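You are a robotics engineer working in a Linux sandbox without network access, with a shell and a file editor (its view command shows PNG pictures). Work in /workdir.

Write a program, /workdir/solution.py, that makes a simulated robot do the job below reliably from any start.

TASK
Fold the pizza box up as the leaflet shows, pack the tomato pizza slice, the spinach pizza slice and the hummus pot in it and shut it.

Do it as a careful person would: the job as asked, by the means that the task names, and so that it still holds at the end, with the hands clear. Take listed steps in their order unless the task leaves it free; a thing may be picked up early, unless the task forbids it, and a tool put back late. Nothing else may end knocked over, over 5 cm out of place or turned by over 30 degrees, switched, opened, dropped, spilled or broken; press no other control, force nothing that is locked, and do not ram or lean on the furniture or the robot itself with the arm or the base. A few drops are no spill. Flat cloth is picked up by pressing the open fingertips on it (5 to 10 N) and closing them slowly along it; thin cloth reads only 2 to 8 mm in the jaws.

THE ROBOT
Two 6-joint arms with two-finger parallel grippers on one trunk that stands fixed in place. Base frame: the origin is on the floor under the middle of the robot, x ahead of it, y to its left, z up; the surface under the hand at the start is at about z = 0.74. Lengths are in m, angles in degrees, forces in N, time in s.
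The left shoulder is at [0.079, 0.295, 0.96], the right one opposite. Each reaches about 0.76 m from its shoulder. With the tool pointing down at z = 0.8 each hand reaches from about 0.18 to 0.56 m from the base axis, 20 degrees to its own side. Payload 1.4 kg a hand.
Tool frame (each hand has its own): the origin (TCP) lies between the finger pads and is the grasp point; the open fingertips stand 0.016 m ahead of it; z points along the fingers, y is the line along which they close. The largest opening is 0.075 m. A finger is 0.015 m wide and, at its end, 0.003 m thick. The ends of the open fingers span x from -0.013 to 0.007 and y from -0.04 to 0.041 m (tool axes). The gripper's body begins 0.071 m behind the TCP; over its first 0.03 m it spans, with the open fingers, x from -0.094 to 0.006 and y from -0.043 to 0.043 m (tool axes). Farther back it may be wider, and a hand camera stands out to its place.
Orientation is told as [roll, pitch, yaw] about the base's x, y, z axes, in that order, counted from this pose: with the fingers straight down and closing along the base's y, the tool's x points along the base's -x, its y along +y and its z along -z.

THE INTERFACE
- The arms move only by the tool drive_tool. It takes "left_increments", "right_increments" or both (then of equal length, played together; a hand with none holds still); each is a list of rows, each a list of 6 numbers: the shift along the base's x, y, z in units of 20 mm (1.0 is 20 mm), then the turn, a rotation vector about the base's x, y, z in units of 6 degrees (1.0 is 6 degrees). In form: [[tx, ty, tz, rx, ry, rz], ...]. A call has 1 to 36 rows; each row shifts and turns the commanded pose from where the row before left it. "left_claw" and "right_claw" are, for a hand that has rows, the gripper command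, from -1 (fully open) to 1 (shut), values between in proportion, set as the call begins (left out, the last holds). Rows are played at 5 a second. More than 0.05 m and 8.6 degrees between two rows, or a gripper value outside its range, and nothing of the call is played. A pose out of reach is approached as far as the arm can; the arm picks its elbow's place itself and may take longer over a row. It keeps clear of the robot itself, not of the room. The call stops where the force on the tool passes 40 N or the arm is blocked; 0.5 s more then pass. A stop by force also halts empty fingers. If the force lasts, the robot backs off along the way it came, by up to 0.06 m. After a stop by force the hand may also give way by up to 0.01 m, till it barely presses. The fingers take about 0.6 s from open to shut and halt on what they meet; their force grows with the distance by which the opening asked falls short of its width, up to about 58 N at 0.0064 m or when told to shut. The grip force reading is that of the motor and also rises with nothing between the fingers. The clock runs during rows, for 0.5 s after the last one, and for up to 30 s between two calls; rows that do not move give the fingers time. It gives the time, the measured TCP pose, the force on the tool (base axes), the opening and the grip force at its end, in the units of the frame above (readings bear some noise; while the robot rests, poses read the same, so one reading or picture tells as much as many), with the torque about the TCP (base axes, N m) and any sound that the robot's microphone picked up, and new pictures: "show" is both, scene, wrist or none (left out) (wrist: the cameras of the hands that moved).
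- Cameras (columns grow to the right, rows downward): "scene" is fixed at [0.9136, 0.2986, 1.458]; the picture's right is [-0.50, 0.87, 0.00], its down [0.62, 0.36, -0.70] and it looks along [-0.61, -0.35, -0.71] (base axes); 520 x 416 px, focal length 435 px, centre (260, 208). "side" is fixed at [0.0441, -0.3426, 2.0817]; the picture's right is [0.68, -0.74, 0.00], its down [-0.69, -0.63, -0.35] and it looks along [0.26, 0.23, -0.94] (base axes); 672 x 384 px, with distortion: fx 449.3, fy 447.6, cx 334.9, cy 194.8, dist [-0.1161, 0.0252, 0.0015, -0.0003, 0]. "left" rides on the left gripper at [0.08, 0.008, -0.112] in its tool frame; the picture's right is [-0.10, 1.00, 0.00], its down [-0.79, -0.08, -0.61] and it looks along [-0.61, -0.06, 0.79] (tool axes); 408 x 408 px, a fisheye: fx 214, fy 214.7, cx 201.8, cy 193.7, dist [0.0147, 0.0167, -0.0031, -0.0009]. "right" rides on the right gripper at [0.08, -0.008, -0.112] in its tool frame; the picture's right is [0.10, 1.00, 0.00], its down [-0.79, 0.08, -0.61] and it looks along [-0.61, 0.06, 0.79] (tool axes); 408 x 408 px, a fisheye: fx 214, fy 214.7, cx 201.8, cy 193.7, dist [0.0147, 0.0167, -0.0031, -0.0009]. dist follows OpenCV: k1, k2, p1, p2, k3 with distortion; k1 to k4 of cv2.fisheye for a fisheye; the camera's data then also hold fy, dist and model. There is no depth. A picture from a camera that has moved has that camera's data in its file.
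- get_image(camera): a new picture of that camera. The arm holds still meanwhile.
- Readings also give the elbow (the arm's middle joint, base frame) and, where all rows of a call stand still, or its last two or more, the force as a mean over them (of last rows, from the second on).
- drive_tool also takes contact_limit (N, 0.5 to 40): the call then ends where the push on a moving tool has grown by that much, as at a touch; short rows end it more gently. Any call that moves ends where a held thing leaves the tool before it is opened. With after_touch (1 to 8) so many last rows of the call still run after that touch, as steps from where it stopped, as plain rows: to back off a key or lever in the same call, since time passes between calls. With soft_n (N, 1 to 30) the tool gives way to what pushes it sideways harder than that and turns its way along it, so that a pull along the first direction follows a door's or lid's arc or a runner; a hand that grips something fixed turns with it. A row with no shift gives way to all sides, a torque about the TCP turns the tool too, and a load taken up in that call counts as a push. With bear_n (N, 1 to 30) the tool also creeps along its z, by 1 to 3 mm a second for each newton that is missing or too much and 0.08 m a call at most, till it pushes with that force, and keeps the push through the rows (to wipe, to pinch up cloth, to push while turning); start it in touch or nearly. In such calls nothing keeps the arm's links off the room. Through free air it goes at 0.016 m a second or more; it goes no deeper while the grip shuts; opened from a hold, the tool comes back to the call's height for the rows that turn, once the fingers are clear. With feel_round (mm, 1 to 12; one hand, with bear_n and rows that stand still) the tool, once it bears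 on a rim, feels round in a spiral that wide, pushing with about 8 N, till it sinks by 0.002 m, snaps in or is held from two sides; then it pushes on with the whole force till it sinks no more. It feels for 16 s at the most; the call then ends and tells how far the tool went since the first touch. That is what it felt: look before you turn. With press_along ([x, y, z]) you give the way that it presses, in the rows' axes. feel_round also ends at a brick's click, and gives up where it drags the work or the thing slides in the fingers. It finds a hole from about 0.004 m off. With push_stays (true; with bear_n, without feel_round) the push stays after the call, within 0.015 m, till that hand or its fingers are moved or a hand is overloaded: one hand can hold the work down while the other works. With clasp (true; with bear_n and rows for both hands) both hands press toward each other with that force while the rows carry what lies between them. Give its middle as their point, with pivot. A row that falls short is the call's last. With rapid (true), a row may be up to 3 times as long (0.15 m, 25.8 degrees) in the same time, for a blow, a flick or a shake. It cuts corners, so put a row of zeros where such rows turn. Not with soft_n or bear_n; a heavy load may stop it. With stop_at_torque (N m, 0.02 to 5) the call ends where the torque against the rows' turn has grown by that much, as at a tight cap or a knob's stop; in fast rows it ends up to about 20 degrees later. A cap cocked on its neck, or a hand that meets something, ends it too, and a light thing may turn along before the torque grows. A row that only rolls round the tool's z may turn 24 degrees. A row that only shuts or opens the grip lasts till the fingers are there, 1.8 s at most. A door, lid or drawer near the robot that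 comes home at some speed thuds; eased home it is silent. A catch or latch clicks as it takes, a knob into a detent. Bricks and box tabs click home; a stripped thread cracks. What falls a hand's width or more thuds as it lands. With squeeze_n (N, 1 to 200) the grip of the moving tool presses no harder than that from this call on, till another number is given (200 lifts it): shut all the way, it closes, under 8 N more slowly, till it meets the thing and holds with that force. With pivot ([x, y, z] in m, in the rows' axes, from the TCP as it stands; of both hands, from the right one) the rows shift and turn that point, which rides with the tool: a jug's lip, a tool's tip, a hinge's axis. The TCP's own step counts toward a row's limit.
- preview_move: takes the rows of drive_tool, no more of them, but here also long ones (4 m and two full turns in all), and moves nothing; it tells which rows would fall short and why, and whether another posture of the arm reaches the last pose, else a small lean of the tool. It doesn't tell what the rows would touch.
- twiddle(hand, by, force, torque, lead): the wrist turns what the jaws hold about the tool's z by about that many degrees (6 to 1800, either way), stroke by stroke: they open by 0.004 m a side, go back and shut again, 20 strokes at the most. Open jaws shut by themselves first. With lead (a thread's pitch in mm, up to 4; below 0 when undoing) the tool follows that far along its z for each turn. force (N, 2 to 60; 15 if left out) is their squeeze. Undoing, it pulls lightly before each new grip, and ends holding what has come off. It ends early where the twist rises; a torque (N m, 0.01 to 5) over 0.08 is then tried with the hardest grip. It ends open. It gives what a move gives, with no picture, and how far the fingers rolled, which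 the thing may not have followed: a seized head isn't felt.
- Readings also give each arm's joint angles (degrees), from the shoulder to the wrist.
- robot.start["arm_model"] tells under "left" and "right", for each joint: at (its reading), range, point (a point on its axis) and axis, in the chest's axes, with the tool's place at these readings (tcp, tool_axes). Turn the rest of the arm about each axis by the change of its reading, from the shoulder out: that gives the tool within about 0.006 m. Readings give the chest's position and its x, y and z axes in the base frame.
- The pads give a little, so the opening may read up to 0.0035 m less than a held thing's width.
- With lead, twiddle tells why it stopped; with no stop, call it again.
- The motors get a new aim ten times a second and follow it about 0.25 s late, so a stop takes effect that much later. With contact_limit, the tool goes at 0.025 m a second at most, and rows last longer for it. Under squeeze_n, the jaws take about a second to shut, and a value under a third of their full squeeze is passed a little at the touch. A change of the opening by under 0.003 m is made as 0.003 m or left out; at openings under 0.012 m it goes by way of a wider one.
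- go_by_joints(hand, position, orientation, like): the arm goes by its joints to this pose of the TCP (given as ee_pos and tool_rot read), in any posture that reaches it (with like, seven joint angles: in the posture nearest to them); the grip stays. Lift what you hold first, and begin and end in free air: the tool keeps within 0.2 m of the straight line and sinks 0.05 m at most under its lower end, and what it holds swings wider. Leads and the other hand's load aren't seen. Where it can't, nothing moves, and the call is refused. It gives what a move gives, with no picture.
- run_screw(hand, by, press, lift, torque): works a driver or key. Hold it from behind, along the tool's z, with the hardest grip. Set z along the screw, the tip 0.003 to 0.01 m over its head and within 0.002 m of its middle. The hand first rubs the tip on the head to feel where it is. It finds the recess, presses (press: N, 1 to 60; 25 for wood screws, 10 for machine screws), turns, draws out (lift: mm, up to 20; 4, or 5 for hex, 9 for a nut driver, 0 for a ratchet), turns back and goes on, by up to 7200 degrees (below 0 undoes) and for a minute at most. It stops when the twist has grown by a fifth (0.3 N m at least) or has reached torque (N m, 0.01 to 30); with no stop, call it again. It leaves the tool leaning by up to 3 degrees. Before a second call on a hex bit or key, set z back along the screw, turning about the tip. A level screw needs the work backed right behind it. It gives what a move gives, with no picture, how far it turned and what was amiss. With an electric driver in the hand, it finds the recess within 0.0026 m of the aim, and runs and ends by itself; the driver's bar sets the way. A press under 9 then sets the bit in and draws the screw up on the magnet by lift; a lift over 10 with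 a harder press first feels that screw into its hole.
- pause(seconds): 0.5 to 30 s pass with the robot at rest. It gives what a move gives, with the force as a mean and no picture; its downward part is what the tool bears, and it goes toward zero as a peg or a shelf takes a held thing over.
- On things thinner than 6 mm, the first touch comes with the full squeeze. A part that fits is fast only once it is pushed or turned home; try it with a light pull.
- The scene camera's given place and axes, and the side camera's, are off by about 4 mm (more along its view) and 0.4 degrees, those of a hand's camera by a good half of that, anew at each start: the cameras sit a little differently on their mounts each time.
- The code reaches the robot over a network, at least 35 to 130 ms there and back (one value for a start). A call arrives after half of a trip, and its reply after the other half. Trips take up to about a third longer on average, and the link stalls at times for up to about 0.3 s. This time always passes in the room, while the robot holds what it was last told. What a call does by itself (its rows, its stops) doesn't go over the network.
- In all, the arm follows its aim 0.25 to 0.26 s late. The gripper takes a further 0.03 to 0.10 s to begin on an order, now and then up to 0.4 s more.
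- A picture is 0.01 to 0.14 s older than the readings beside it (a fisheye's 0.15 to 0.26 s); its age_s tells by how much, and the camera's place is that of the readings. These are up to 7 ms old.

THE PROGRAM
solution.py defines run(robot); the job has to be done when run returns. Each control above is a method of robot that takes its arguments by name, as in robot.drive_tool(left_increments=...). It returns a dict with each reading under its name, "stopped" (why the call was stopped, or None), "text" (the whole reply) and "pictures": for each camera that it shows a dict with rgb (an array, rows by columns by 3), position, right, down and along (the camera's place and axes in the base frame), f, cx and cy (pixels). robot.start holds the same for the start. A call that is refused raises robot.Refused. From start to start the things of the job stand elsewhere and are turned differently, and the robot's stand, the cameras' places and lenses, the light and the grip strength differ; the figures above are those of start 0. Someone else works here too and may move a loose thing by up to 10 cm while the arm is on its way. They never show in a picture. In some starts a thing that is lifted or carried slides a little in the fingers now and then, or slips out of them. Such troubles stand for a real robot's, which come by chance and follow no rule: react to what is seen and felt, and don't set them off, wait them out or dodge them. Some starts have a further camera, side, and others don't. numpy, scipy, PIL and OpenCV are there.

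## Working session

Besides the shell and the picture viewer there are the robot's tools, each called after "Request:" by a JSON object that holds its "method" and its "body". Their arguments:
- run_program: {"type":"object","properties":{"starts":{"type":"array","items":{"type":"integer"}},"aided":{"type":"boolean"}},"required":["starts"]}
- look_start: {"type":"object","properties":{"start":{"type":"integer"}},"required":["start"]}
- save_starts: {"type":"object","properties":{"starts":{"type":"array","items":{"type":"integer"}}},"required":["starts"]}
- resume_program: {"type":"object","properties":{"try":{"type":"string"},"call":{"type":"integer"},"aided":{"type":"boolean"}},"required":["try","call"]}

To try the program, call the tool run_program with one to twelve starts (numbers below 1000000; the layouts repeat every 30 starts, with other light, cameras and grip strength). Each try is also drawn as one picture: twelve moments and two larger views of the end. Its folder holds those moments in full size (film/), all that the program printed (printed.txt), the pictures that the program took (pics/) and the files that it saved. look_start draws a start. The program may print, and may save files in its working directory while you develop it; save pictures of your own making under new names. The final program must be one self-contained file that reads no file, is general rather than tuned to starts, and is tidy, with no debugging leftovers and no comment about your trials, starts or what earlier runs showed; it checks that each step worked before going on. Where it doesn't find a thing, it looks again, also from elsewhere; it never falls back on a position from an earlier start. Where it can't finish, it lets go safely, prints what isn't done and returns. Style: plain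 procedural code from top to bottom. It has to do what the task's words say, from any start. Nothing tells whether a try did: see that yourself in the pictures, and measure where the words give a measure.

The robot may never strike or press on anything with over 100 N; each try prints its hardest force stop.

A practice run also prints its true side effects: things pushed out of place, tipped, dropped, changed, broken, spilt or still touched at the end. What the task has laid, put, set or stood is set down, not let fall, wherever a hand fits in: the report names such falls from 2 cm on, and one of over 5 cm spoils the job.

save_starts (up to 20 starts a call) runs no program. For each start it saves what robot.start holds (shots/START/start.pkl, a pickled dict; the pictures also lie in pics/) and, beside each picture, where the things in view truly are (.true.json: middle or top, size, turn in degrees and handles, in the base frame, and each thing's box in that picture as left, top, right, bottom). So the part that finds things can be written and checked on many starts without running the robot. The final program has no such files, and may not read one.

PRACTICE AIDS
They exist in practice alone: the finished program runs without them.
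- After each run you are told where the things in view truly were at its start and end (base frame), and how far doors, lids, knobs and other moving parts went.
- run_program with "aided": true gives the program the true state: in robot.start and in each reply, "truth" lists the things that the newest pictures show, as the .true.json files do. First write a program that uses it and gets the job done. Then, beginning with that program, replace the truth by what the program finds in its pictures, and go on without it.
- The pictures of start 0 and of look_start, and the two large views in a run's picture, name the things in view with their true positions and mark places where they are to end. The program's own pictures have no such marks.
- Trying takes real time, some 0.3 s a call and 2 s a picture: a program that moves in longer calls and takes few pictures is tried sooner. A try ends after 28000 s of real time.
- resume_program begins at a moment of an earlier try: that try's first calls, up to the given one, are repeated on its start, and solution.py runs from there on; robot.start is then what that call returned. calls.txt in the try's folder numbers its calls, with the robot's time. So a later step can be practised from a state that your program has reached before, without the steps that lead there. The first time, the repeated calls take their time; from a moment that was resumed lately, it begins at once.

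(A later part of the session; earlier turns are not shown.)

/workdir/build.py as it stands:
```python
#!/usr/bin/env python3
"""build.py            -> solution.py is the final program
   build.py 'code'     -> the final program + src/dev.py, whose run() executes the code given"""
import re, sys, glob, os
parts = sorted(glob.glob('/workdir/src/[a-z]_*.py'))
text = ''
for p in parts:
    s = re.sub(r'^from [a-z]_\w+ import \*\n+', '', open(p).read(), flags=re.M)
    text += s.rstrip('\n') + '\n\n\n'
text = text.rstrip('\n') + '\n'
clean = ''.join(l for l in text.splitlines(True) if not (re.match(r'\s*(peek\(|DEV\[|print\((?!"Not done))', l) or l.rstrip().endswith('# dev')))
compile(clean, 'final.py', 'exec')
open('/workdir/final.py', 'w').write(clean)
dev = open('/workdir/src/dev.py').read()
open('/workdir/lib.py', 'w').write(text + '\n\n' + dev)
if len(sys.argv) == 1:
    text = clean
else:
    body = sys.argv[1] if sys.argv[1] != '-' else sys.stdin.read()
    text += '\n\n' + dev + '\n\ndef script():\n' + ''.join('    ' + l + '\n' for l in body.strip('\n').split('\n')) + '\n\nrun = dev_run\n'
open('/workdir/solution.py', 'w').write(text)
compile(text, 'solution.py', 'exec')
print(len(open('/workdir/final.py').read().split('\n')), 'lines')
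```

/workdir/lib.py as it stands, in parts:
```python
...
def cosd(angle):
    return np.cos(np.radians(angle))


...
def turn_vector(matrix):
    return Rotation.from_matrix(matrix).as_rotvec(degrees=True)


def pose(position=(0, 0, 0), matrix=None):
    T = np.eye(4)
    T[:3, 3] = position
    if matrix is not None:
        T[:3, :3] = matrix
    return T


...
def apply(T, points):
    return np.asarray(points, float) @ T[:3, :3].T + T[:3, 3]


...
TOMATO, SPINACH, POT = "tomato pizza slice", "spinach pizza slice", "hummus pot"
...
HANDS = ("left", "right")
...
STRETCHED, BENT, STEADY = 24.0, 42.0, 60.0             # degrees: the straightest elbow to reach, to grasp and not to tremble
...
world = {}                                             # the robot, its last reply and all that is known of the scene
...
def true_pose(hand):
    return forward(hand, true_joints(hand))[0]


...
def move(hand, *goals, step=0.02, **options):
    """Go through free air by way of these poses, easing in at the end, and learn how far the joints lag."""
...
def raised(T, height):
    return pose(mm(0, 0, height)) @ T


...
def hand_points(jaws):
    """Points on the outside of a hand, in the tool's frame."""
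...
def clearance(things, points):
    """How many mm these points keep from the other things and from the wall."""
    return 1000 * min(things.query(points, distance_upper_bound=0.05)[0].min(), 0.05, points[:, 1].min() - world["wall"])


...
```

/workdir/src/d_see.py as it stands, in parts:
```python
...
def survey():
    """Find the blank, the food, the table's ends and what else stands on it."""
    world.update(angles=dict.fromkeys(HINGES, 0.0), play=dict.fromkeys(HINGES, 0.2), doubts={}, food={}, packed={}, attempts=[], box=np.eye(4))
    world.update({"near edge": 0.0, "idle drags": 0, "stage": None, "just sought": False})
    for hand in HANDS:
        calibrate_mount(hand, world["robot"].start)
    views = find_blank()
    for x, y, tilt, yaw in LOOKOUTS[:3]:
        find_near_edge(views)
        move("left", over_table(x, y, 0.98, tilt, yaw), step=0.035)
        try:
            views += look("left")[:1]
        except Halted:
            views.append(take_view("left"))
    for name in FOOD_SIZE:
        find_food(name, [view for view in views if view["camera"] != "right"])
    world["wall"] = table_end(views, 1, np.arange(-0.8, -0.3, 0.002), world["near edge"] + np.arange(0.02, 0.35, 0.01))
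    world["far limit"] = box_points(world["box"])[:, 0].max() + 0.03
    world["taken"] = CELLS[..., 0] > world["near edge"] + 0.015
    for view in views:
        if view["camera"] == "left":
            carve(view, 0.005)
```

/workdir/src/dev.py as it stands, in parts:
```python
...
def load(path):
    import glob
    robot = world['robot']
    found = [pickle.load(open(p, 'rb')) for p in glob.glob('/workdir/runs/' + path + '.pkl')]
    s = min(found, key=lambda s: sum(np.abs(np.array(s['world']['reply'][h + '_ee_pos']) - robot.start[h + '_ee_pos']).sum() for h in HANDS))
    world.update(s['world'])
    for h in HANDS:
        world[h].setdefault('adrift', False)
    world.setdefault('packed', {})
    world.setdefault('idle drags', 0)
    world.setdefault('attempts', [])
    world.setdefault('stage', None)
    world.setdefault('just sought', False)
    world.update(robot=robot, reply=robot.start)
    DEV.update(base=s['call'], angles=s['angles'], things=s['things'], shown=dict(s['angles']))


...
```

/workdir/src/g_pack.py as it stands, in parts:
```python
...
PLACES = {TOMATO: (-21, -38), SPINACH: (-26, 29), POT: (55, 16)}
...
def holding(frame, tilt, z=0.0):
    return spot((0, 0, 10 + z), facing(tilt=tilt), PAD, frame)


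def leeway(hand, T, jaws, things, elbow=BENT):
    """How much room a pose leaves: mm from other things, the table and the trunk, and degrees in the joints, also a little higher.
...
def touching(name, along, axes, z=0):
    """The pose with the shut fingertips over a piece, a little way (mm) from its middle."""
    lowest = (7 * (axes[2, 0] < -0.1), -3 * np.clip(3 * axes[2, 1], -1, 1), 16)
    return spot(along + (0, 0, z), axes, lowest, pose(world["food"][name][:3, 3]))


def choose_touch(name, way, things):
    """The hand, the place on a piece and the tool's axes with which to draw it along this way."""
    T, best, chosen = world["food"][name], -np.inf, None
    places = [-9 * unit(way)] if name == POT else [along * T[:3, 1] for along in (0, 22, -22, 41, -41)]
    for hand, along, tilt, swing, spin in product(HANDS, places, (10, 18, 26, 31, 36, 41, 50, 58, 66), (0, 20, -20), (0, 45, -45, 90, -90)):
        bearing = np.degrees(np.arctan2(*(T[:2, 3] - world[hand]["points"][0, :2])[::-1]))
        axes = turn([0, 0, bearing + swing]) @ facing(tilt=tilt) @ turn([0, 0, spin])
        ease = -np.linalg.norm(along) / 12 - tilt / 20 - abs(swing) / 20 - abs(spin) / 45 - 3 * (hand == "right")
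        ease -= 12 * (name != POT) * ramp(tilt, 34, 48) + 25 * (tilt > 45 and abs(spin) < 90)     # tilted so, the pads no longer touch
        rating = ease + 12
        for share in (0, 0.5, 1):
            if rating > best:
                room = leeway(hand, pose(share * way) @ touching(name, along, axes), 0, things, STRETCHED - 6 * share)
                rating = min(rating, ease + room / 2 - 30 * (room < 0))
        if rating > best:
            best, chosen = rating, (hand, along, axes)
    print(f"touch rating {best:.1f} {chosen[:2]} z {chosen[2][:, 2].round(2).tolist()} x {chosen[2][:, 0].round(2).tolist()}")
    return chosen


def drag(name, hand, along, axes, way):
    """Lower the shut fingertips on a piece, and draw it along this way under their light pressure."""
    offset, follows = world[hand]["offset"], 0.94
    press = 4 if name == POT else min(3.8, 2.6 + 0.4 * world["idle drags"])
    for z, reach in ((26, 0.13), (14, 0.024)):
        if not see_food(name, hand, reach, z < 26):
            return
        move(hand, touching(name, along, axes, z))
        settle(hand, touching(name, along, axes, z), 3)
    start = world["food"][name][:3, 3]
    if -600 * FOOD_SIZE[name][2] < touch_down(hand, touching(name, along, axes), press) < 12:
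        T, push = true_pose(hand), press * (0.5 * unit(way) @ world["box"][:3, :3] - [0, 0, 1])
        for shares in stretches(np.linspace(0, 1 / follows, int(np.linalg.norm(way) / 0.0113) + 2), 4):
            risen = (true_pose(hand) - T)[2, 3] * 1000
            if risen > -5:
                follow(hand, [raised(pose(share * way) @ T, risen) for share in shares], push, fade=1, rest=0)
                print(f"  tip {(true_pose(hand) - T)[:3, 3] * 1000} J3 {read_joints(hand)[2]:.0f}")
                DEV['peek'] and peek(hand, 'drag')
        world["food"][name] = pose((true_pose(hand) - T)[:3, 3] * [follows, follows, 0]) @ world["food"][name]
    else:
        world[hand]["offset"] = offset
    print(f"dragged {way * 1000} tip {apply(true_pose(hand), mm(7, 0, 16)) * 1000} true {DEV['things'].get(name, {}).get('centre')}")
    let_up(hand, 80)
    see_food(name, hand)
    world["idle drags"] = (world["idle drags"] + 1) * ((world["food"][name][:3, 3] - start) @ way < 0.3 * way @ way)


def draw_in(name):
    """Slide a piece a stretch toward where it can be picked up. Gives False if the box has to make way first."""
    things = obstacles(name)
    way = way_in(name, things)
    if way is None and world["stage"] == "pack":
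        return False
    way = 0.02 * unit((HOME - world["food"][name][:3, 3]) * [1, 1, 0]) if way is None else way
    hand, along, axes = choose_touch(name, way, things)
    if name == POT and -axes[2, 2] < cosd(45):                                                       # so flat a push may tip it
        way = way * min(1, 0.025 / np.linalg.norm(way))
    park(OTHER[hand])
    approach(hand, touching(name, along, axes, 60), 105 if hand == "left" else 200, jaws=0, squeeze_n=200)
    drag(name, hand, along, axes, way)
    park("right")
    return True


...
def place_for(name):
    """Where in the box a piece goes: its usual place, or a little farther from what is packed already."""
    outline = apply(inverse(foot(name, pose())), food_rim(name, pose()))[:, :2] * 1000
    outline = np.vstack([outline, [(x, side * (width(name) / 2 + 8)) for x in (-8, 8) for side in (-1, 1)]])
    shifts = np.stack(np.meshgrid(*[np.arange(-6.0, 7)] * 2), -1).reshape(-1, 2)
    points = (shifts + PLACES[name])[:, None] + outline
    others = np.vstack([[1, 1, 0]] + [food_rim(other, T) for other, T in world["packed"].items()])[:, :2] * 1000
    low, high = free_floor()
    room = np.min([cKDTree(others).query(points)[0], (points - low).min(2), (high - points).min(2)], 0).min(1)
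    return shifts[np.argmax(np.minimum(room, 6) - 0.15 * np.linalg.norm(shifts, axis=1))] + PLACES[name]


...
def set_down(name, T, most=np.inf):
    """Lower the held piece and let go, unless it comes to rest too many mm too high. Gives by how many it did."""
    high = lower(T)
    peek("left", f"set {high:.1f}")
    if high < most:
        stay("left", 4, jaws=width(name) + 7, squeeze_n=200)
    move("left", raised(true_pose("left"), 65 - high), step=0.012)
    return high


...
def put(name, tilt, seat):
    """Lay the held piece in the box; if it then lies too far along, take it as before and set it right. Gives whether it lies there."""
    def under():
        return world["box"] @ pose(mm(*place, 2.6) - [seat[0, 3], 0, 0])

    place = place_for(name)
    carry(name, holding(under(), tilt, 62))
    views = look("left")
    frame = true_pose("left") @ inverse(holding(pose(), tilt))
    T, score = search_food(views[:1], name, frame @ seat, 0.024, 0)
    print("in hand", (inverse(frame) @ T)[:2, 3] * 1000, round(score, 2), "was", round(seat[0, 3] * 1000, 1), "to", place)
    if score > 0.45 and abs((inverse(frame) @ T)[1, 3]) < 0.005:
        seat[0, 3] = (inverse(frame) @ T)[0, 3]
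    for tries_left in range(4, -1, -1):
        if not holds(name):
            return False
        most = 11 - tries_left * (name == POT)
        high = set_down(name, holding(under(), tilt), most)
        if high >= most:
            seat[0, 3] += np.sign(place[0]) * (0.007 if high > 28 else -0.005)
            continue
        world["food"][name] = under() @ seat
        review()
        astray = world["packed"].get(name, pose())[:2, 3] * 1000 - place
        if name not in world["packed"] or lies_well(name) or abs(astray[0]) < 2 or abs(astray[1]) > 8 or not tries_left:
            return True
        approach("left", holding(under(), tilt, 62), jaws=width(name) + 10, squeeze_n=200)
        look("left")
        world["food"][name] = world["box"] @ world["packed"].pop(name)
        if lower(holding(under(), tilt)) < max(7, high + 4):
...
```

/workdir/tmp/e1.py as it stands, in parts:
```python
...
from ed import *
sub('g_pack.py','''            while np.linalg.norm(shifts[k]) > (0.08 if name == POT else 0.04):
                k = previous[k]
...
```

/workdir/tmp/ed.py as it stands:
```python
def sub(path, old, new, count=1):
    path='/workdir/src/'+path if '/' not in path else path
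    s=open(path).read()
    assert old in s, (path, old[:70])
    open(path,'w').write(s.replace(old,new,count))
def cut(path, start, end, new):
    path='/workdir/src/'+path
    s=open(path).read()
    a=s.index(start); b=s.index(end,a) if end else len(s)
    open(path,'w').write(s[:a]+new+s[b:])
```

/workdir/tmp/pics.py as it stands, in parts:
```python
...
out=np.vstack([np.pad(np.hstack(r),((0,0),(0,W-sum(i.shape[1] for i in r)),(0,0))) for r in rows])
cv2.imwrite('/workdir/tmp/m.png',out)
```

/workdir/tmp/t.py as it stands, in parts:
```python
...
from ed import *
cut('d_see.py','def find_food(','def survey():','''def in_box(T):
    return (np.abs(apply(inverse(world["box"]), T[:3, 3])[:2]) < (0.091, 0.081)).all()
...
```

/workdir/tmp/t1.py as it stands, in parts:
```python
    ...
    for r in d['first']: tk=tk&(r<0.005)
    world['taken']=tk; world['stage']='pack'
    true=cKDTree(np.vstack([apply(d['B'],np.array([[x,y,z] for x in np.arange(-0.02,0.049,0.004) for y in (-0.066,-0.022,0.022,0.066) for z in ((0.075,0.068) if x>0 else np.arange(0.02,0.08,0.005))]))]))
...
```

```bash
cd /workdir; python3 - <<'EOF'
import sys; sys.path.insert(0,'/workdir/tmp')
from ed import sub
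sub('g_pack.py','''    for hand, along, tilt, swing, spin in product(HANDS, places, (10, 18, 26, 31, 36, 41, 50, 58, 66), (0, 20, -20), (0, 45, -45, 90, -90)):
''','''    turns = product((10, 18, 26, 31, 36, 41, 45, 50, 58, 66), (0, 20, -20), (0, 45, -45, 90, -90, 110, -110))
    for hand, along, (tilt, swing, spin) in product(HANDS, places, turns):
''')
sub('g_pack.py','25 * (tilt > 45 and','25 * (tilt > 43 and')
sub('g_pack.py','cosd(45):       ','cosd(47):       ')
sub('g_pack.py','''    move("left", raised(true_pose("left"), 65 - high), step=0.012)
''','''    move("left", raised(true_pose("left"), 65 - high if high < most else 12), step=0.012)
''')
sub('g_pack.py','''    place = place_for(name)
''','''    place, room = place_for(name)
''')
sub('g_pack.py','''        most = 11 - tries_left * (name == POT)
''','''        most = 24 if room > 8 else 11 - tries_left * (name == POT)
''')
sub('g_pack.py','''(0.007 if high > 28 else -0.005)
''','''(0.007 if high > 28 else -0.005)
            move("left", holding(under(), tilt, high + 12), step=0.006)
''')
sub('g_pack.py','''its usual place, or a little farther from what is packed already."""''','''its usual place, or a little farther from what is packed already; and how far from that (mm)."""''')
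sub('g_pack.py','''    room = np.min([cKDTree(others).query(points)[0], (points - low).min(2), (high - points).min(2)], 0).min(1)
    return shifts[np.argmax(np.minimum(room, 6) - 0.15 * np.linalg.norm(shifts, axis=1))] + PLACES[name]
''','''    apart = cKDTree(others).query(points)[0].min(1)
    room = np.minimum(apart, np.minimum(points - low, high - points).min((1, 2)))
    best = np.argmax(np.minimum(room, 6) - 0.15 * np.linalg.norm(shifts, axis=1))
    return shifts[best] + PLACES[name], apart[best]
''')
EOF
./build.py - < tmp/all.txt; sed -i 's/for way in .*/for way in ((-75,-25),(-25,-5)):/' tmp/t1.py
(python3 tmp/t1.py 121_start66 120_start54 > tmp/p0.txt 2>&1 & (python3 tmp/t1.py 121_start83 120_start58) > tmp/p1.txt 2>&1; wait); cat tmp/p0.txt tmp/p1.txt; cat tmp/mapq.py | head -20
```

```text
2452 lines
121_start66 [716. 126.] rack [575. 208.] -90.0
   [-75. -25.   0.] -5.9 left tilt 45 [0.2, 1.0, 0.2] [22, 33, 35]
   [-25.  -5.   0.] -5.2 left tilt 45 [0.2, 1.0, 0.2] [23, 25, 27]
120_start54 [750. 117.] rack [575. 208.] -90.0
   [-75. -25.   0.] -5.3 left tilt 50 [0.5, 0.9, 0.3] [10, 14, 22]
   [-25.  -5.   0.] -4.8 left tilt 50 [0.3, 1.0, -0.0] [10, 9, 16]
121_start83 [720. 187.] rack [525. 208.] -90.0
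   [-75. -25.   0.] -5.9 left tilt 50 [-0.2, 1.0, -0.0] [24, 8, 7]
   [-25.  -5.   0.] -4.4 left tilt 36 [0.1, -1.0, 0.2] [35, 23, 12]
120_start58 [718. 115.] rack [475. 258.] -90.0
   [-75. -25.   0.] 5.1 left tilt 45 [0.3, 1.0, -0.0] [99, 68, 45]
   [-25.  -5.   0.] 6.8 left tilt 50 [0.3, 1.0, -0.0] [92, 80, 68]
import sys,glob,pickle,numpy as np
sys.path.insert(0,'/workdir')
import lib
from lib import *
np.set_printoptions(suppress=True,precision=0,linewidth=200)
for d in sorted(glob.glob('runs/'+sys.argv[1])):
    L=pickle.load(open(d+'/log.pkl','rb'))
    b=next((l['things']['drying block'] for l in L if 'drying block' in l['things']),None)
    sup=next((l['things']['pan support'] for l in L if 'pan support' in l['things']),None)
    if not b or not sup: continue
    B=pose([*b['centre'][:2],0.74],turn([0,0,b['yaw']]))
    o=apply(inverse(B),sup['centre'])
    sg=np.sign(o[0])
    tips=apply(B,np.array([[o[0]+sg*0.034,y,0.075] for y in (-0.066,-0.022,0.022,0.066)]))
    out=[]
    fs=sorted(glob.glob(d+'/[0-9]*.pkl'))
    for f in (fs[0],fs[-1]):
        s=pickle.load(open(f,'rb'))
        world.update(s['world'])
        tr=cKDTree(other_things())
```

```bash
cd /workdir; python3 - <<'EOF'
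import sys; sys.path.insert(0,'/workdir/tmp')
from ed import sub
sub('g_pack.py','''        rating = ease + 12
        for share in (0, 0.5, 1):
            if rating > best:
                room = leeway(hand, pose(share * way) @ touching(name, along, axes), 0, things, STRETCHED - 6 * share)
                rating = min(rating, ease + room / 2 - 30 * (room < 0))
''','''        ease -= 4 * sum(np.linalg.norm(turn_vector(axes @ idle.T)) < 12 for idle in world["idle drags"])
        rating = ease + 12
        for share in (0, 0.5, 1):
            if rating > best:
                goal = pose(share * way) @ touching(name, along, axes)
                room = leeway(hand, goal, 0, things, STRETCHED - 6 * share)
                crowded = max(0, 24 - clearance(things, apply(goal, hand_points(0)[hand_points(0)[:, 2] < -0.04])))
                rating = min(rating, ease + room / 2 - 30 * (room < 0) - crowded / 4)
''')
sub('g_pack.py','2.6 + 0.4 * world["idle drags"])','2.6 + 0.4 * len(world["idle drags"]))')
sub('g_pack.py','''    world["idle drags"] = (world["idle drags"] + 1) * ((world["food"][name][:3, 3] - start) @ way < 0.3 * way @ way)
''','''    world["idle drags"] = world["idle drags"] + [axes] if (world["food"][name][:3, 3] - start) @ way < 0.3 * way @ way else []
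''')
sub('d_see.py','"idle drags": 0,','"idle drags": [],')
sub('dev.py',"    world.setdefault('idle drags', 0)\n","    world['idle drags'] = world['idle drags'] or []\n")
s=open('src/g_pack.py').read()
s=s.replace('apply(goal, hand_points(0)[hand_points(0)[:, 2] < -0.04])','apply(goal, body)').replace('''    T, best, chosen = world["food"][name], -np.inf, None
''','''    T, best, chosen = world["food"][name], -np.inf, None
    body = hand_points(0)[hand_points(0)[:, 2] < -0.04]
''')
open('src/g_pack.py','w').write(s)
EOF
./build.py - < tmp/all.txt; sed -i "s/world\['stage'\]='pack'/world['stage']='pack'; world['idle drags']=[]/" tmp/t1.py tmp/plan.py tmp/plan2.py
(python3 tmp/t1.py 121_start66 120_start54 > tmp/p0.txt 2>&1 & (python3 tmp/t1.py 121_start83; python3 tmp/plan.py 120_start48 121_start67 ) > tmp/p1.txt 2>&1; wait); cat tmp/p0.txt tmp/p1.txt; for k in 103 113 112 109; do grep -B3 -m2 '! Halted' runs/123_start$k/out.txt | cut -c1-170 | head -5; echo; done
```

```text
2456 lines
121_start66 [716. 126.] rack [575. 208.] -90.0
   [-75. -25.   0.] -10.6 left tilt 45 [0.2, 1.0, 0.2] [22, 33, 35]
   [-25.  -5.   0.] -9.5 left tilt 45 [0.2, 1.0, 0.2] [23, 25, 27]
120_start54 [750. 117.] rack [575. 208.] -90.0
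   [-75. -25.   0.] -10.1 left tilt 50 [0.5, 0.9, 0.3] [10, 14, 22]
   [-25.  -5.   0.] -9.6 left tilt 50 [0.3, 1.0, -0.0] [10, 9, 16]
121_start83 [720. 187.] rack [525. 208.] -90.0
   [-75. -25.   0.] -10.8 left tilt 50 [-0.2, 1.0, -0.0] [24, 8, 7]
   [-25.  -5.   0.] -9.1 left tilt 36 [0.1, -1.0, 0.2] [35, 23, 12]
start67 L7 43s h[596,55]: [-50,-25]r1.0 G12/29 | s[686,50]: ASIDE[380,-200]c0 [-38,-25]l-5.3/c19 [-38,-25]l-0.3 [-38,-25]l5.9 [-49,-25]l8.7 G10/20
  pinched -7.2, inner finger at [ 4.7 -1.2  3.7]
  gap [-66.4 -28.4 -67.7] turn [-7.8  6.6  0.5] lead [ 0.4  1.7 14.  -7.9  6.6 -0.4] steps [1. 4. 6. 6. 0.] ['start_panel:1507', 'first_lift:1489']
  STOPPED stopped in row 4 (right hand): the force on the tool passed its limit at 40 N (the reading
  ! Halted stopped in row 4 (right hand): the force on the tool passed its limit at 40 N (the readings are from after the stop); the commanded pose is now the measured on
 ! Halted stopped in row 4 (right hand): the force on the tool passed its limit at 40 N (the readings are from after the stop); the commanded pose is now the measured one

  NOTE left hand out of reach, approached as far as the arm can: row 1 (row 1: the arm would meet the other arm; short by 0.004 m and 0.0 degrees)
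  NOTE left hand out of reach, approached as far as the arm can: row 2 (row 2: the arm would meet the other arm; short by 0.027 m and 2.0 degrees)
  NOTE left hand out of reach, approached as far as the arm can: row 1 (row 1: the arm would meet the other arm; short by 0.024 m and 2.0 degrees)
  ! Halted a pose was out of reach
 ! Halted a pose was out of reach

  rolled [(4.1), (3.7), (2.6), (-3.9), (-3.9), (-3.9), (-10.0)]
  gap [ 6.7  2.5 18.2] turn [ 0.7 -1.6  0.1] lead [-0.1 -2.5 -0.4  1.1 -0.2 -0.1] steps [12. 21. 34. 30. 31.  2.  2.  0.] ['start_panel:1507', 'first_lift:1497']
  STOPPED stopped in row 2 (right hand): the force on the tool passed its limit at 40 N (the reading
  ! Halted stopped in row 2 (right hand): the force on the tool passed its limit at 40 N (the readings are from after the stop); the commanded pose is now the measured on
 ! Halted stopped in row 2 (right hand): the force on the tool passed its limit at 40 N (the readings are from after the stop); the commanded pose is now the measured one

  pinched 3.5, inner finger at [-5.7  0.3 -0. ]
  gap [-67.5 -30.8 -64.9] turn [-8.8  6.2  0.4] lead [ 0.9  1.9 13.3 -7.   7.  -0.3] steps [1. 6. 6. 6. 0.] ['start_panel:1507', 'first_lift:1489']
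  STOPPED stopped in row 5 (right hand): the force on the tool passed its limit at 40 N (the reading
  ! Halted stopped in row 5 (right hand): the force on the tool passed its limit at 40 N (the readings are from after the stop); the commanded pose is now the measured on
 ! Halted stopped in row 5 (right hand): the force on the tool passed its limit at 40 N (the readings are from after the stop); the commanded pose is now the measured one
```

```bash
cd /workdir; ls -la solution.py final.py | cut -c24-; grep -n -B8 -m1 'would meet the other' runs/123_start113/out.txt | cut -c1-150; sed -n '/^def choose_touch/,/^def drag/p' src/g_pack.py
```

```text
t 122338 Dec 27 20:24 final.py
t 136395 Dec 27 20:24 solution.py
167- look#53 right 0.81 corr [-0.  1. -1.] box [0.357, -0.076] 6 err [ 4. 11.] 0.5 {flap: 49} OFF {flap: 40/49}
168-saved 05_raise_lid_parts at call 532 t 1112.6
169-> stand_back 
170- station lid 0.360 -0.075 6 cost 1, here 14
171- > carry_box 
172-  look#54 right 0.81 corr [3. 1. 3.] box [0.357, -0.076] 6 err [4. 8.] 0.6  OFF {flap: 40/49}
173-  look#55 right,scene,side 0.86 corr [ 0. -3.  0.] box [0.358, -0.084] 4 err [3. 2.] 0.8  OFF {flap: 40/49}
174- > press_down left 0 -10 18
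175:  NOTE left hand out of reach, approached as far as the arm can: row 9 (row 9: the arm would meet the other arm; short by 0.006 m and 0.0 degrees)
def choose_touch(name, way, things):
    """The hand, the place on a piece and the tool's axes with which to draw it along this way."""
    T, best, chosen = world["food"][name], -np.inf, None
    body = hand_points(0)[hand_points(0)[:, 2] < -0.04]
    places = [-9 * unit(way)] if name == POT else [along * T[:3, 1] for along in (0, 22, -22, 41, -41)]
    turns = product((10, 18, 26, 31, 36, 41, 45, 50, 58, 66), (0, 20, -20), (0, 45, -45, 90, -90, 110, -110))
    for hand, along, (tilt, swing, spin) in product(HANDS, places, turns):
        bearing = np.degrees(np.arctan2(*(T[:2, 3] - world[hand]["points"][0, :2])[::-1]))
        axes = turn([0, 0, bearing + swing]) @ facing(tilt=tilt) @ turn([0, 0, spin])
        ease = -np.linalg.norm(along) / 12 - tilt / 20 - abs(swing) / 20 - abs(spin) / 45 - 3 * (hand == "right")
        ease -= 12 * (name != POT) * ramp(tilt, 34, 48) + 25 * (tilt > 43 and abs(spin) < 90)     # tilted so, the pads no longer touch
        ease -= 4 * sum(np.linalg.norm(turn_vector(axes @ idle.T)) < 12 for idle in world["idle drags"])
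        rating = ease + 12
        for share in (0, 0.5, 1):
            if rating > best:
                goal = pose(share * way) @ touching(name, along, axes)
                room = leeway(hand, goal, 0, things, STRETCHED - 6 * share)
                crowded = max(0, 24 - clearance(things, apply(goal, body)))
                rating = min(rating, ease + room / 2 - 30 * (room < 0) - crowded / 4)
        if rating > best:
            best, chosen = rating, (hand, along, axes)
    print(f"touch rating {best:.1f} {chosen[:2]} z {chosen[2][:, 2].round(2).tolist()} x {chosen[2][:, 0].round(2).tolist()}")
    return chosen


def drag(name, hand, along, axes, way):
```

```bash
cd /workdir; cat src/f_fold.py
```

```text
from e_place import *


# ---------------------------------------------------------------- folding the box

SIDES, WINGS = ("near side", "far side"), ("far wing", "near wing")
EARS = ("far back ear", "near back ear", "near front ear", "far front ear")
LATCHED = {"top": 82.0, "inner": 97.0, **dict.fromkeys(("front", *SIDES, *EARS[2:]), 89.5)}
STARTED = 9                                            # degrees from which a finger can push a panel up by its edge


def ray(angle):
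    return np.array([cosd(angle), sind(angle)])


def sprung_back(angle):
    return max(0.0, 0.64 * (angle - 17))


def crease_frame(name, along):
    """In the box's frame: x runs out over the flat panel and y along its crease. Also the panel's length and width (mm)."""
    _, point, axis, outline = PANELS[name]
    C = pose(point + np.abs(axis) * along / 1000, np.stack([np.cross([0, 0, 1.0], axis), -axis, [0, 0, 1]], 1))
    length, width = np.ptp(outline @ C[:2, :2], axis=0) * 1000
    return C, length - 2.8 * (name == "inner"), width


def first_lift(name, along, inside):
    """Start a flat panel: pinch it from so many mm inside its crease to its edge, and roll the hand over the inner finger."""
    C, length, _ = crease_frame(name, along)
    yaw = max((90, -90), key=lambda yaw: min(8, joint_room("right", spot(apply(C, mm(22, 0, 30)) * 1000, facing(yaw)), STEADY)))
    axes = turn(2.3 * C[:3, 1]) @ facing(yaw * abs(C[0, 0]))
    inner, wide, clear = -np.sign(axes[:, 1] @ C[:3, 0]), length + 15, 9 + length * sind(world["angles"][name])
    trail = []  # dev

    def at(z, jaws=wide):
        return spot(apply(C, mm(-inside, 0, z + 1.3)) * 1000, axes, (0, inner * jaws / 2, 16))

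    def down(press):
        """The push is leant a little, to where the arm yields less."""
        J = forward("right", true_joints("right"))[1][:3]
        return press * (28 * J @ (J[2] / STIFFNESS) * [1, 1, 0] @ world["box"][:3, :3] - [0, 0, 1])

    approach("right", at(clear + 18), jaws=wide, squeeze_n=200)
    look("right")
    if (world["box"] @ C)[0, 3] < world["near edge"] + 0.01:
        raise Halted("the crease is not over the table")
    move("right", at(clear + 12), at(clear), step=0.008)
    settle("right", at(clear))
    world["play"][name] = 3.0
    move("right", at(0), step=0.003, push=(0, 0, 0))
    follow("right", [at(0)] * 3, (0, 0, -12))
    follow("right", [at(0, wide - 13 * min(1, k / 4)) for k in range(7)], (0, 0, -12), jaws=0, squeeze_n=9)
    T = true_pose("right")
    follow("right", [T] * 4, down(24))
    follow("right", [T] * 2, down(24), jaws=0, squeeze_n=17)
    T = inverse(world["box"]) @ true_pose("right")
    print(f"pinched {opening('right') - length:.1f}, inner finger at", (apply(inverse(C) @ T, mm(0, inner * opening("right") / 2, 16)) * 1000).round(1))
    pivot, angle = apply(T, mm(0, inner * opening("right") / 2, 16)) * 1000, 0
    while angle < 42 and opening("right") > 0.6 * length:
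        finger = (0, inner * opening("right") / 2, 16)
        follow("right", [spot(pivot, turn(-C[:3, 1] * (angle + k)) @ T[:3, :3], finger) for k in (2, 4, 6)],
               down(24 - 0.3 * max(0, angle - 12)), finger)
        angle += 6
        trail.append(round(opening("right") - length, 1))  # dev
    print("rolled", trail)
    world["angles"][name] += sprung_back(angle - 6 * (opening("right") < 0.6 * length))
    world["play"][name] = 1.0
    T = true_pose("right")
    follow("right", [T] * 3 + [raised(T, z) for z in (2, 4, 6)], jaws=opening("right") + 8, squeeze_n=200)
    play("right", [world["right"]["command"]] * 2, WIDEST)
    move("right", T @ pose([0, 0, -0.045]), at(70))


def start_panel(name, along, stage):
    for inside in (5, 7.5, 3):
        if world["angles"][name] < STARTED:
            place_box(stage)
            park("left")
            first_lift(name, along, inside)


def sweep(name, along, axes, top):
    """With the outer finger, push a started panel over to an angle from which it springs back to where it belongs."""
    C, length, width = crease_frame(name, along)
    finger = (7 * (abs(axes[2, 0]) > 0.1), np.sign(axes[:, 1] @ C[:3, 0]) * WIDEST / 2, 16)
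    axes, start, bias = turn(4 * C[:3, 1]) @ axes, world["angles"][name], 0.0
    edge = length * ray(start) + 1.3 * ray(start - 90)
    lap = min(14.0, edge[1])                           # how far the fingertip reaches down past the edge
    grip = min(3.8, 1.5 + 2.5 * cosd(start))

    def at(out, up):
        return spot(apply(C, mm(out + bias, 0, up)) * 1000, axes, finger)

    def here():
        return apply(inverse(C), where("right", finger) / 1000)[::2] * 1000 - [bias, 0]

    def state():
        """The panel's angle as the fingertip tells it, and how far from the crease that bears on it."""
        out, up = here()
        if out > 1.3:
            return np.degrees(np.arctan2(up + lap, out) + 1.3 / length), np.clip(up if out < 8 else length, length - lap - 6, length - lap)
        return np.degrees(np.arctan2(up, out) + 1.3 / np.hypot(out, up)), np.hypot(out, up)

    def place(angle, lever):
        return 1.3 * ray(angle - 90) + (length * ray(angle) - [0, lap] if angle < 90 else lever * ray(angle))

    def force(angle, lever, extra):
        moment = 0.88 * width * ramp(angle - start, -4, 17 + 0.56 * start) + 150 * (name in SIDES) * ramp(angle, 133, 142)
        if angle >= 90:
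            return (moment / lever + extra) * ray(angle + 90) - ray(angle) * np.clip(1 + 0.4 * (lever - length + 10), 0.5, 3)
        inward = max(moment / length / max(sind(angle), 0.85), grip * (angle < 60)) + extra * max(sind(angle), 0.65)
        return np.array([-1, np.clip(((moment / length + extra) / inward - sind(angle)) / max(cosd(angle), 0.5), -0.3, 0.3)]) * inward

    def go(places, forces, fade):
        follow("right", [at(*p) for p in places], np.array(forces) @ C[:3, [0, 2]].T, finger, fade=fade)

    touch = edge - [0, lap]
    approach("right", at(edge[0] + 13, 70), jaws=WIDEST, squeeze_n=200)
    look("right")
    move("right", at(*edge + [13, 10]), step=0.01)
    settle("right", at(*edge + [13, 10]), 2)
    move("right", at(*touch + [12, 1]), step=0.005, push=(0, 0, 0))
    expect(name, start, 90)
    go([touch + [max(0, 12 - 3 * k), 0] for k in range(9)], [(-grip * ramp(k, 3, 6), 0) for k in range(9)], 1)
    if start < 35:
        correct("right", raised(true_pose("right"), max(0, -here()[1])), true_joints("right"))
        bias = np.clip(here()[0] - edge[0], -6, 3)
    extra, checks = 0.8, [70, 115] * (name in WINGS)
    for _ in range(40):
        if checks and (state()[0] > checks[0] or extra > 3):
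            track(**{name: state()[0]})
            look("right", shift=0.005)
            checks, bias = checks[1:], 0.0
            print("felt", state())
            expect(name, start, 90)
        angle, lever = state()
        if angle > top - 2 or extra > 4.4:
            break
        step = np.clip(0.6 * (top - angle), 4, 11)
        angles = angle + step * np.array([0.33, 0.67, 1])
        go([place(a, lever) for a in angles], [force(a, lever, extra) for a in angles], 2)
        DEV['peek'] and peek("right", f"felt {state()[0]:.0f} here {here()} extra {extra:.1f}", finger)
        extra = np.clip(0.95 * extra + 0.07 * (0.8 * step - state()[0] + angle), -2, 4.5)
    angle, lever = state()
    print(f"swept to {angle:.0f} lever {lever:.0f} extra {extra:.1f}")
    angles = np.linspace(angle, max(sprung_back(angle) - 2, 60), 7)[1:]
    go([place(a, lever) for a in angles], [force(a, lever, 0) * share for a, share in zip(angles, np.linspace(0.6, 0, 6))], 1)
    (out, up), bias = place(angles[-1], lever), 0.0
    move("right", at(out + 12, up + 6), at(out + 14, 90), step=0.01)
    expect(name, sprung_back(angle), 25)


def raise_side(name, stage, lifts, hold, tilt):
    out = 1 if "far" in name else -1
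    for panel in lifts:
        start_panel(panel, 0, stage)
    if STARTED <= world["angles"][name] < 84:
        place_box(stage)
        approach("right", spot((110 * out, -100, 110), facing(90, 28)))
        press_down("left", *hold, facing(0, -35, tilt), 25)
        brace("left", (2.5 * out, 0, -25))
        sweep(name, -35, facing(90, 28), 155 if world["angles"][name] < 60 else 162)
        for end in ("front", "back"):
            expect(name.replace("side", end + " ear"), -20, 25)
        look("right", *world["cameras"], shift=0.01)
        let_up("left")
    return world["angles"][name] >= 84 and min(world["angles"][panel] for panel in lifts) >= STARTED


def raise_sides():
    return raise_side("near side", "start", ["near side"], (0, 60), 12) and raise_side("far side", "sides", ["far side", "inner"], (-45, 50), 0)


def twist_ear(name):
    """Pinch an ear from above and turn it in about its crease."""
    out, ahead = 1 if "far" in name else -1, 1 if "front" in name else -1
    lever, side = 44 if out > 0 else 33, PANELS[name][0]

    def at(angle, z, aside=0.0):
        way = ahead * (90 + out * angle)
        return spot((out * (91.5 + aside) + lever * cosd(way), ahead * 78.3 + lever * sind(way), z), facing(way - 180 * (out > 0)))

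    for start in np.arange(max(world["angles"][name], -25), 91, 3):
        aside = 36 * cosd(world["angles"][side]) + lever * sind(start - world["angles"][name]) / max(cosd(start), 0.5)
        if joint_room("right", at(start, 60)) > 4 and (start > 12 or trunk_gap(apply(at(start, 31, aside), hand_points(50))) > 0):
            break
    approach("right", at(start, 68, aside), jaws=50, squeeze_n=200)
    look("right")
    move("right", at(start, 32, aside), step=0.01)
    settle("right", at(start, 31, aside), 2)
    expect(name, start, 90)
    follow("right", [at(start, 31, aside * share) for share in (1, 1, 1, 0.7, 0.4, 0, 0)], jaws=0, squeeze_n=16)
    for a, b in ((start, 110), (110, 162), (162, 92)):
        follow("right", [at(angle, 31) for angle in np.linspace(a, b, int(abs(b - a) / 7) + 2)[1:]])
    follow("right", [at(92, 31)] * 3, jaws=20, squeeze_n=200)
    move("right", at(92, 100))
    expect(name, 84, 25)
    look("right", shift=0.005)


def fold_ears():
    place_box("ears")
    approach("right", spot((0, -130, 120), facing(45)))
    press_down("left", 55, 172, facing(0, -42), 16)
    for name in EARS:
        if world["angles"][name] < 74:
            twist_ear(name)
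    approach("right", spot((-10, -35, 110), facing(0, 17)))
    let_up("left")
    world["angles"].update(inner=10.0, top=-2.0)
    return min(world["angles"][name] for name in EARS) >= 74


def wall_top(angle):
    """Where the front wall's upper crease is (v, z) at this angle of the wall."""
    return np.array([81.5, 1.3]) + 49.1 * ray(angle)


def expect_front(wall, bend):
    for name, angle in (("front", wall), ("top", bend / 2), ("inner", bend / 2)):
        expect(name, angle, 20)


def scoop():
    """Get the fingertips under the inner wall's edge and lift the whole front of the blank."""
    def at(v, z):
        return spot((-10, v, z), facing(0, -30))

    approach("left", at(196, 30), jaws=0, squeeze_n=200)
    look("left")
    move("left", at(196, 5), step=0.008)
    settle("left", at(196, 3), 2)
    expect_front(38, 22)
    for way in ([(196, 3, 0, 0), (183, 2.5, -1, 0), (179, 15, -1.5, 0), (174, 29, -2, 0), (168, 39.5, -2.3, 0)],
                [(168, 39.5, -2, 0), (152, 56, -2.5, 0), (130, 70, -2.5, 0), (105, 79, -2.5, -0.5), (85, 81, -2.5, -1)]):
        extra = np.zeros(3)
        for rows in stretches(way, 4):
            extra = steer("left", [at(*row[:2]) for row in rows], np.c_[np.zeros(4), rows[:, 2:]], extra=extra)
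    follow("left", [at(*row) for row in np.linspace((95, 84), (150, 100), 5)])
    move("left", spot((-30, 120, 125), facing(0, -5, 15)))
    look("left", "right")


def prebend(short):
    """Clamp the inner wall and the wall's top, so many mm short of the front wall, and bend them over against that."""
    def at(wall, slope, back=0):
        return spot((-10 - 0.27 * back, *(wall_top(wall) + (short + back) * ray(slope))), facing(0, slope - 90, 15))

    def now():
        return world["angles"]["front"], world["angles"]["front"] + front_bend()

    approach("left", at(*now(), 70), jaws=36, squeeze_n=200)
    look("left")
    wall, slope = now()
    move("left", at(wall, slope), step=0.01)
    settle("left", at(wall, slope))
    expect_front(23, 70)
    peek("left", "in")
    follow("left", [at(wall, slope)] * 5, jaws=0)
    peek("left", "clamped")
    way = [(wall, slope, 2), (0.6 * wall, 0.6 * slope + 40, 6), (0.25 * wall, 100, 9), (2, 112, 11), (2, 117, 12), (12, 108, 3), (27, 98, -1)]
    for rows in stretches(way, 5):
        if where("left")[2] < wall_top(wall)[1] + short + 16:
            follow("left", [at(*row[:2]) for row in rows], [(0, *(row[2] * ray(row[0] - 90))) for row in rows])
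            peek("left", f"{rows[-1, :2]}")
    stay("left", 3, jaws=36)
    move("left", true_pose("left") @ pose([0, 0, -0.07]), spot((-30, 120, 125), facing(0, -5, 15)))
    look("left", "right")


def roll():
    """With the outer finger, stand the front wall up; with the other, turn the inner wall down and squeeze it home."""
    def at(v, z, lean, jaws):
        return spot((-10, v, z), facing(0, -lean, 15), (0, jaws / 2, 16))

    def behind(wall):
        return wall_top(wall) - 11 * ray(wall) + (1.3 + 8 * sind(max(0, 50 - wall))) * ray(wall - 90)

    def astride(bend):
        """One fingertip behind the standing wall, the other on the inner wall: place, lean, opening and the push needed."""
        v, z = wall_top(88) + 6.8 * ray(88 + min(0.72 * bend, 92)) + 33 * ray(88 + bend) + 1.3 * ray(bend)
        low, load = min(z, np.interp(bend, [60, 110], [38, 33])), ramp(bend - bent, 0, 55)
        return 85, low, np.degrees(np.arctan2(z - low, 85 - v)), np.hypot(z - low, 85 - v), 3.2 * load - 4.4, -6 * load

    start, bent = world["angles"]["front"], min(front_bend(), 85)
    first = astride(max(bent - 12, 50))
    approach("left", at(*behind(start) + [55, 58], 40, WIDEST), jaws=WIDEST, squeeze_n=200)
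    look("left")
    move("left", at(*behind(start) + [10, -2], 40, WIDEST), step=0.01)
    expect_front(50, 95)
    way = [(*behind(start) + [10, -2], 40, WIDEST, 0, 0)]
    way += [(*behind(wall), np.interp(wall, [start, 88], [40, first[2]]), WIDEST, *ray(wall + 90) * np.interp(wall, [start, 75, 88], [0.5, 4, 4.4]))
            for wall in np.linspace(start, 88, 6)[1:]]
    way += [(*first[:3], jaws, *first[4:]) for jaws in np.linspace(WIDEST, first[3], 4)[1:]]
    way += [astride(bend) for bend in np.linspace(max(bent - 12, 50), 128, 6)[1:]] + [(85, z, 0, 36, -1, -7) for z in (20, 11, 10)]
    extra = np.zeros(3)
    for rows in stretches(way, 4):
        finger = (0, rows[-1, 3] / 2, 16)
        extra = 0.7 * steer("left", [at(*row[:4]) for row in rows], np.c_[np.zeros(4), rows[:, 4:]], finger, extra, 0.35, jaws=rows[-1, 3])
        peek("left", f"{rows[-1, :4].round()}", finger)
        if where("left", finger)[2] > rows[-1, 1] + 16:
            break
    height = where("left")[2]
    for squeeze in (15, 26, 36, 46, 58):
        if height < 25 and opening("left") > 11:
            follow("left", [spot((-10, 76, height), facing(tilt=15))] * 6, jaws=0, squeeze_n=squeeze)
            peek("left", f"squeeze {squeeze}")
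    home = height < 25 and 5 < opening("left") < 11
    for squeeze in (26, 20, 15, 11) if home else ():
        follow("left", [spot((-10, 77, where("left")[2]), facing(tilt=15))] * 5, (0, 0, -13), jaws=0, squeeze_n=squeeze)
        peek("left", f"ease {squeeze}")
    stay("left", 4, jaws=36 if home else WIDEST, squeeze_n=200)
    move("left", raised(true_pose("left"), 75) @ pose([0, 0, -0.015]))
    return home


def seat():
    """Press the front wall's top down so that the tabs go into their slots."""
    def at(z):
        return spot((0, 78, z), facing(90, 8))

    approach("right", at(95), jaws=60, squeeze_n=200)
    look("right")
    move("right", at(61), step=0.01)
    settle("right", at(60))
    move("right", at(54), step=0.003, push=(0, 0, 0))
    for press in (7, 14, 21):
        follow("right", [at(53)] * 4, (0, 0, -press))
        peek("right", f"press {press}")
    let_up("right", 110)
    look("right")


def fold_front():
    if front_bend() < 165:
        place_box("front")
        approach("left", spot((0, 190, 110), facing(0, -30)))
        press_down("right", -10, -35, facing(0, 17), 22)
        if world["angles"]["front"] < 15:
            scoop()
        short = 3.5
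        for _ in range(3):
            before = front_bend()
            if before < 58 and world["angles"]["front"] + before > 30:
                prebend(short)
                short += 3 if front_bend() < before + 10 else -2.5
        world["heard"] = ""
        if front_bend() >= 50 and roll():
            world["angles"].update(LATCHED)
            world["doubts"] = {}
        else:
            look("left", "right")
        let_up("right")
    if front_bend() >= 165:
        park("left")
        seat()
    if world["heard"].count("click") >= 2:
        world["angles"].update(LATCHED)
        world["play"].update(dict.fromkeys(LATCHED, 0.05))
    return front_bend() >= 165 and world["heard"].count("click") >= 2


def raise_lid_parts():
    for name, along, stage in (("near wing", -220, "near wing"), ("far wing", -220, "lid"), ("flap", 0, "lid")):
        start_panel(name, along, stage)
    place_box("lid")
    approach("right", spot((60, -260, 110), facing(90, 12)))
    press_down("left", 0, -58, facing(0, -20), 26)
    for name, pull in zip(WINGS, (2.5, -2.5)):
        for top, enough in ((163, 88), (168, 88), (169, 86)):
            if STARTED <= world["angles"][name] < enough:
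                brace("left", (pull, 0, -26))
                sweep(name, -187, facing(90, 12), top)
                look("right", shift=0.004)
    if STARTED <= world["angles"]["flap"] < 32:
        brace("left", (0, -2, -26))
        sweep("flap", 0, facing(), 100)
        look("right", shift=0.004)
    let_up("left")
    return min(world["angles"][name] for name in WINGS) >= 84 and world["angles"]["flap"] >= 32


def raise_back():
    """Take the lid by its flap and swing it up, taut, so that the back wall folds; then bend the flap in."""
    crease = (0, 0, 30)

    def at(angle, lean, back=0):
        return spot((-20, -81.5 - 202.7 * cosd(angle), 1.3 + 202.7 * sind(angle)), facing(0, lean, 30), (0, 0, 30 + back))

    start = world["angles"]["back"] + 0.76 * world["angles"]["lid"]
    lean = np.interp(start, [0, 45], [15, -5])
    approach("right", at(start, lean, 80), 105 + 3 * start, jaws=66, squeeze_n=200)
    look("right")
    move("right", at(start, lean, 2), step=0.01)
    settle("right", at(start, lean, 1), 2)
    follow("right", [at(start, lean)] * 8, jaws=0, squeeze_n=30)
    for name, angle in (("back", 40), ("lid", 2), ("flap", 45)):
        expect(name, angle, 15)
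    way = [(start, lean, 4, 0)] + [row for row in [(20, 8, 4, 0.6), (45, -2, 4, 0.9), (70, -12, 4, 1)] if row[0] > start + 5]
    for rows in stretches(way + [(97, -22, 4, 1.2), (97, -22, 4, 1.2), (70, -28, 2, 0), (48, -52, 2, -1), (48, -25, 1, -0.5), (48, -5, 0, 0)], 9):
        if opening("right") > 1.2:
            follow("right", [at(*row[:2]) for row in rows], [(0, *(pull * ray(180 - a) + lift * ray(90 - a))) for a, _, pull, lift in rows], crease)
    stay("right", 3, jaws=60, squeeze_n=200)
    move("right", true_pose("right") @ pose([0, 0, -0.06]))
    look("right")


def stand_back():
    place_box("lid")
    press_down("left", 0, -10, facing(0, -27, 8), 18)
    raise_back()
    let_up("left")
    return world["angles"]["back"] >= 28
```

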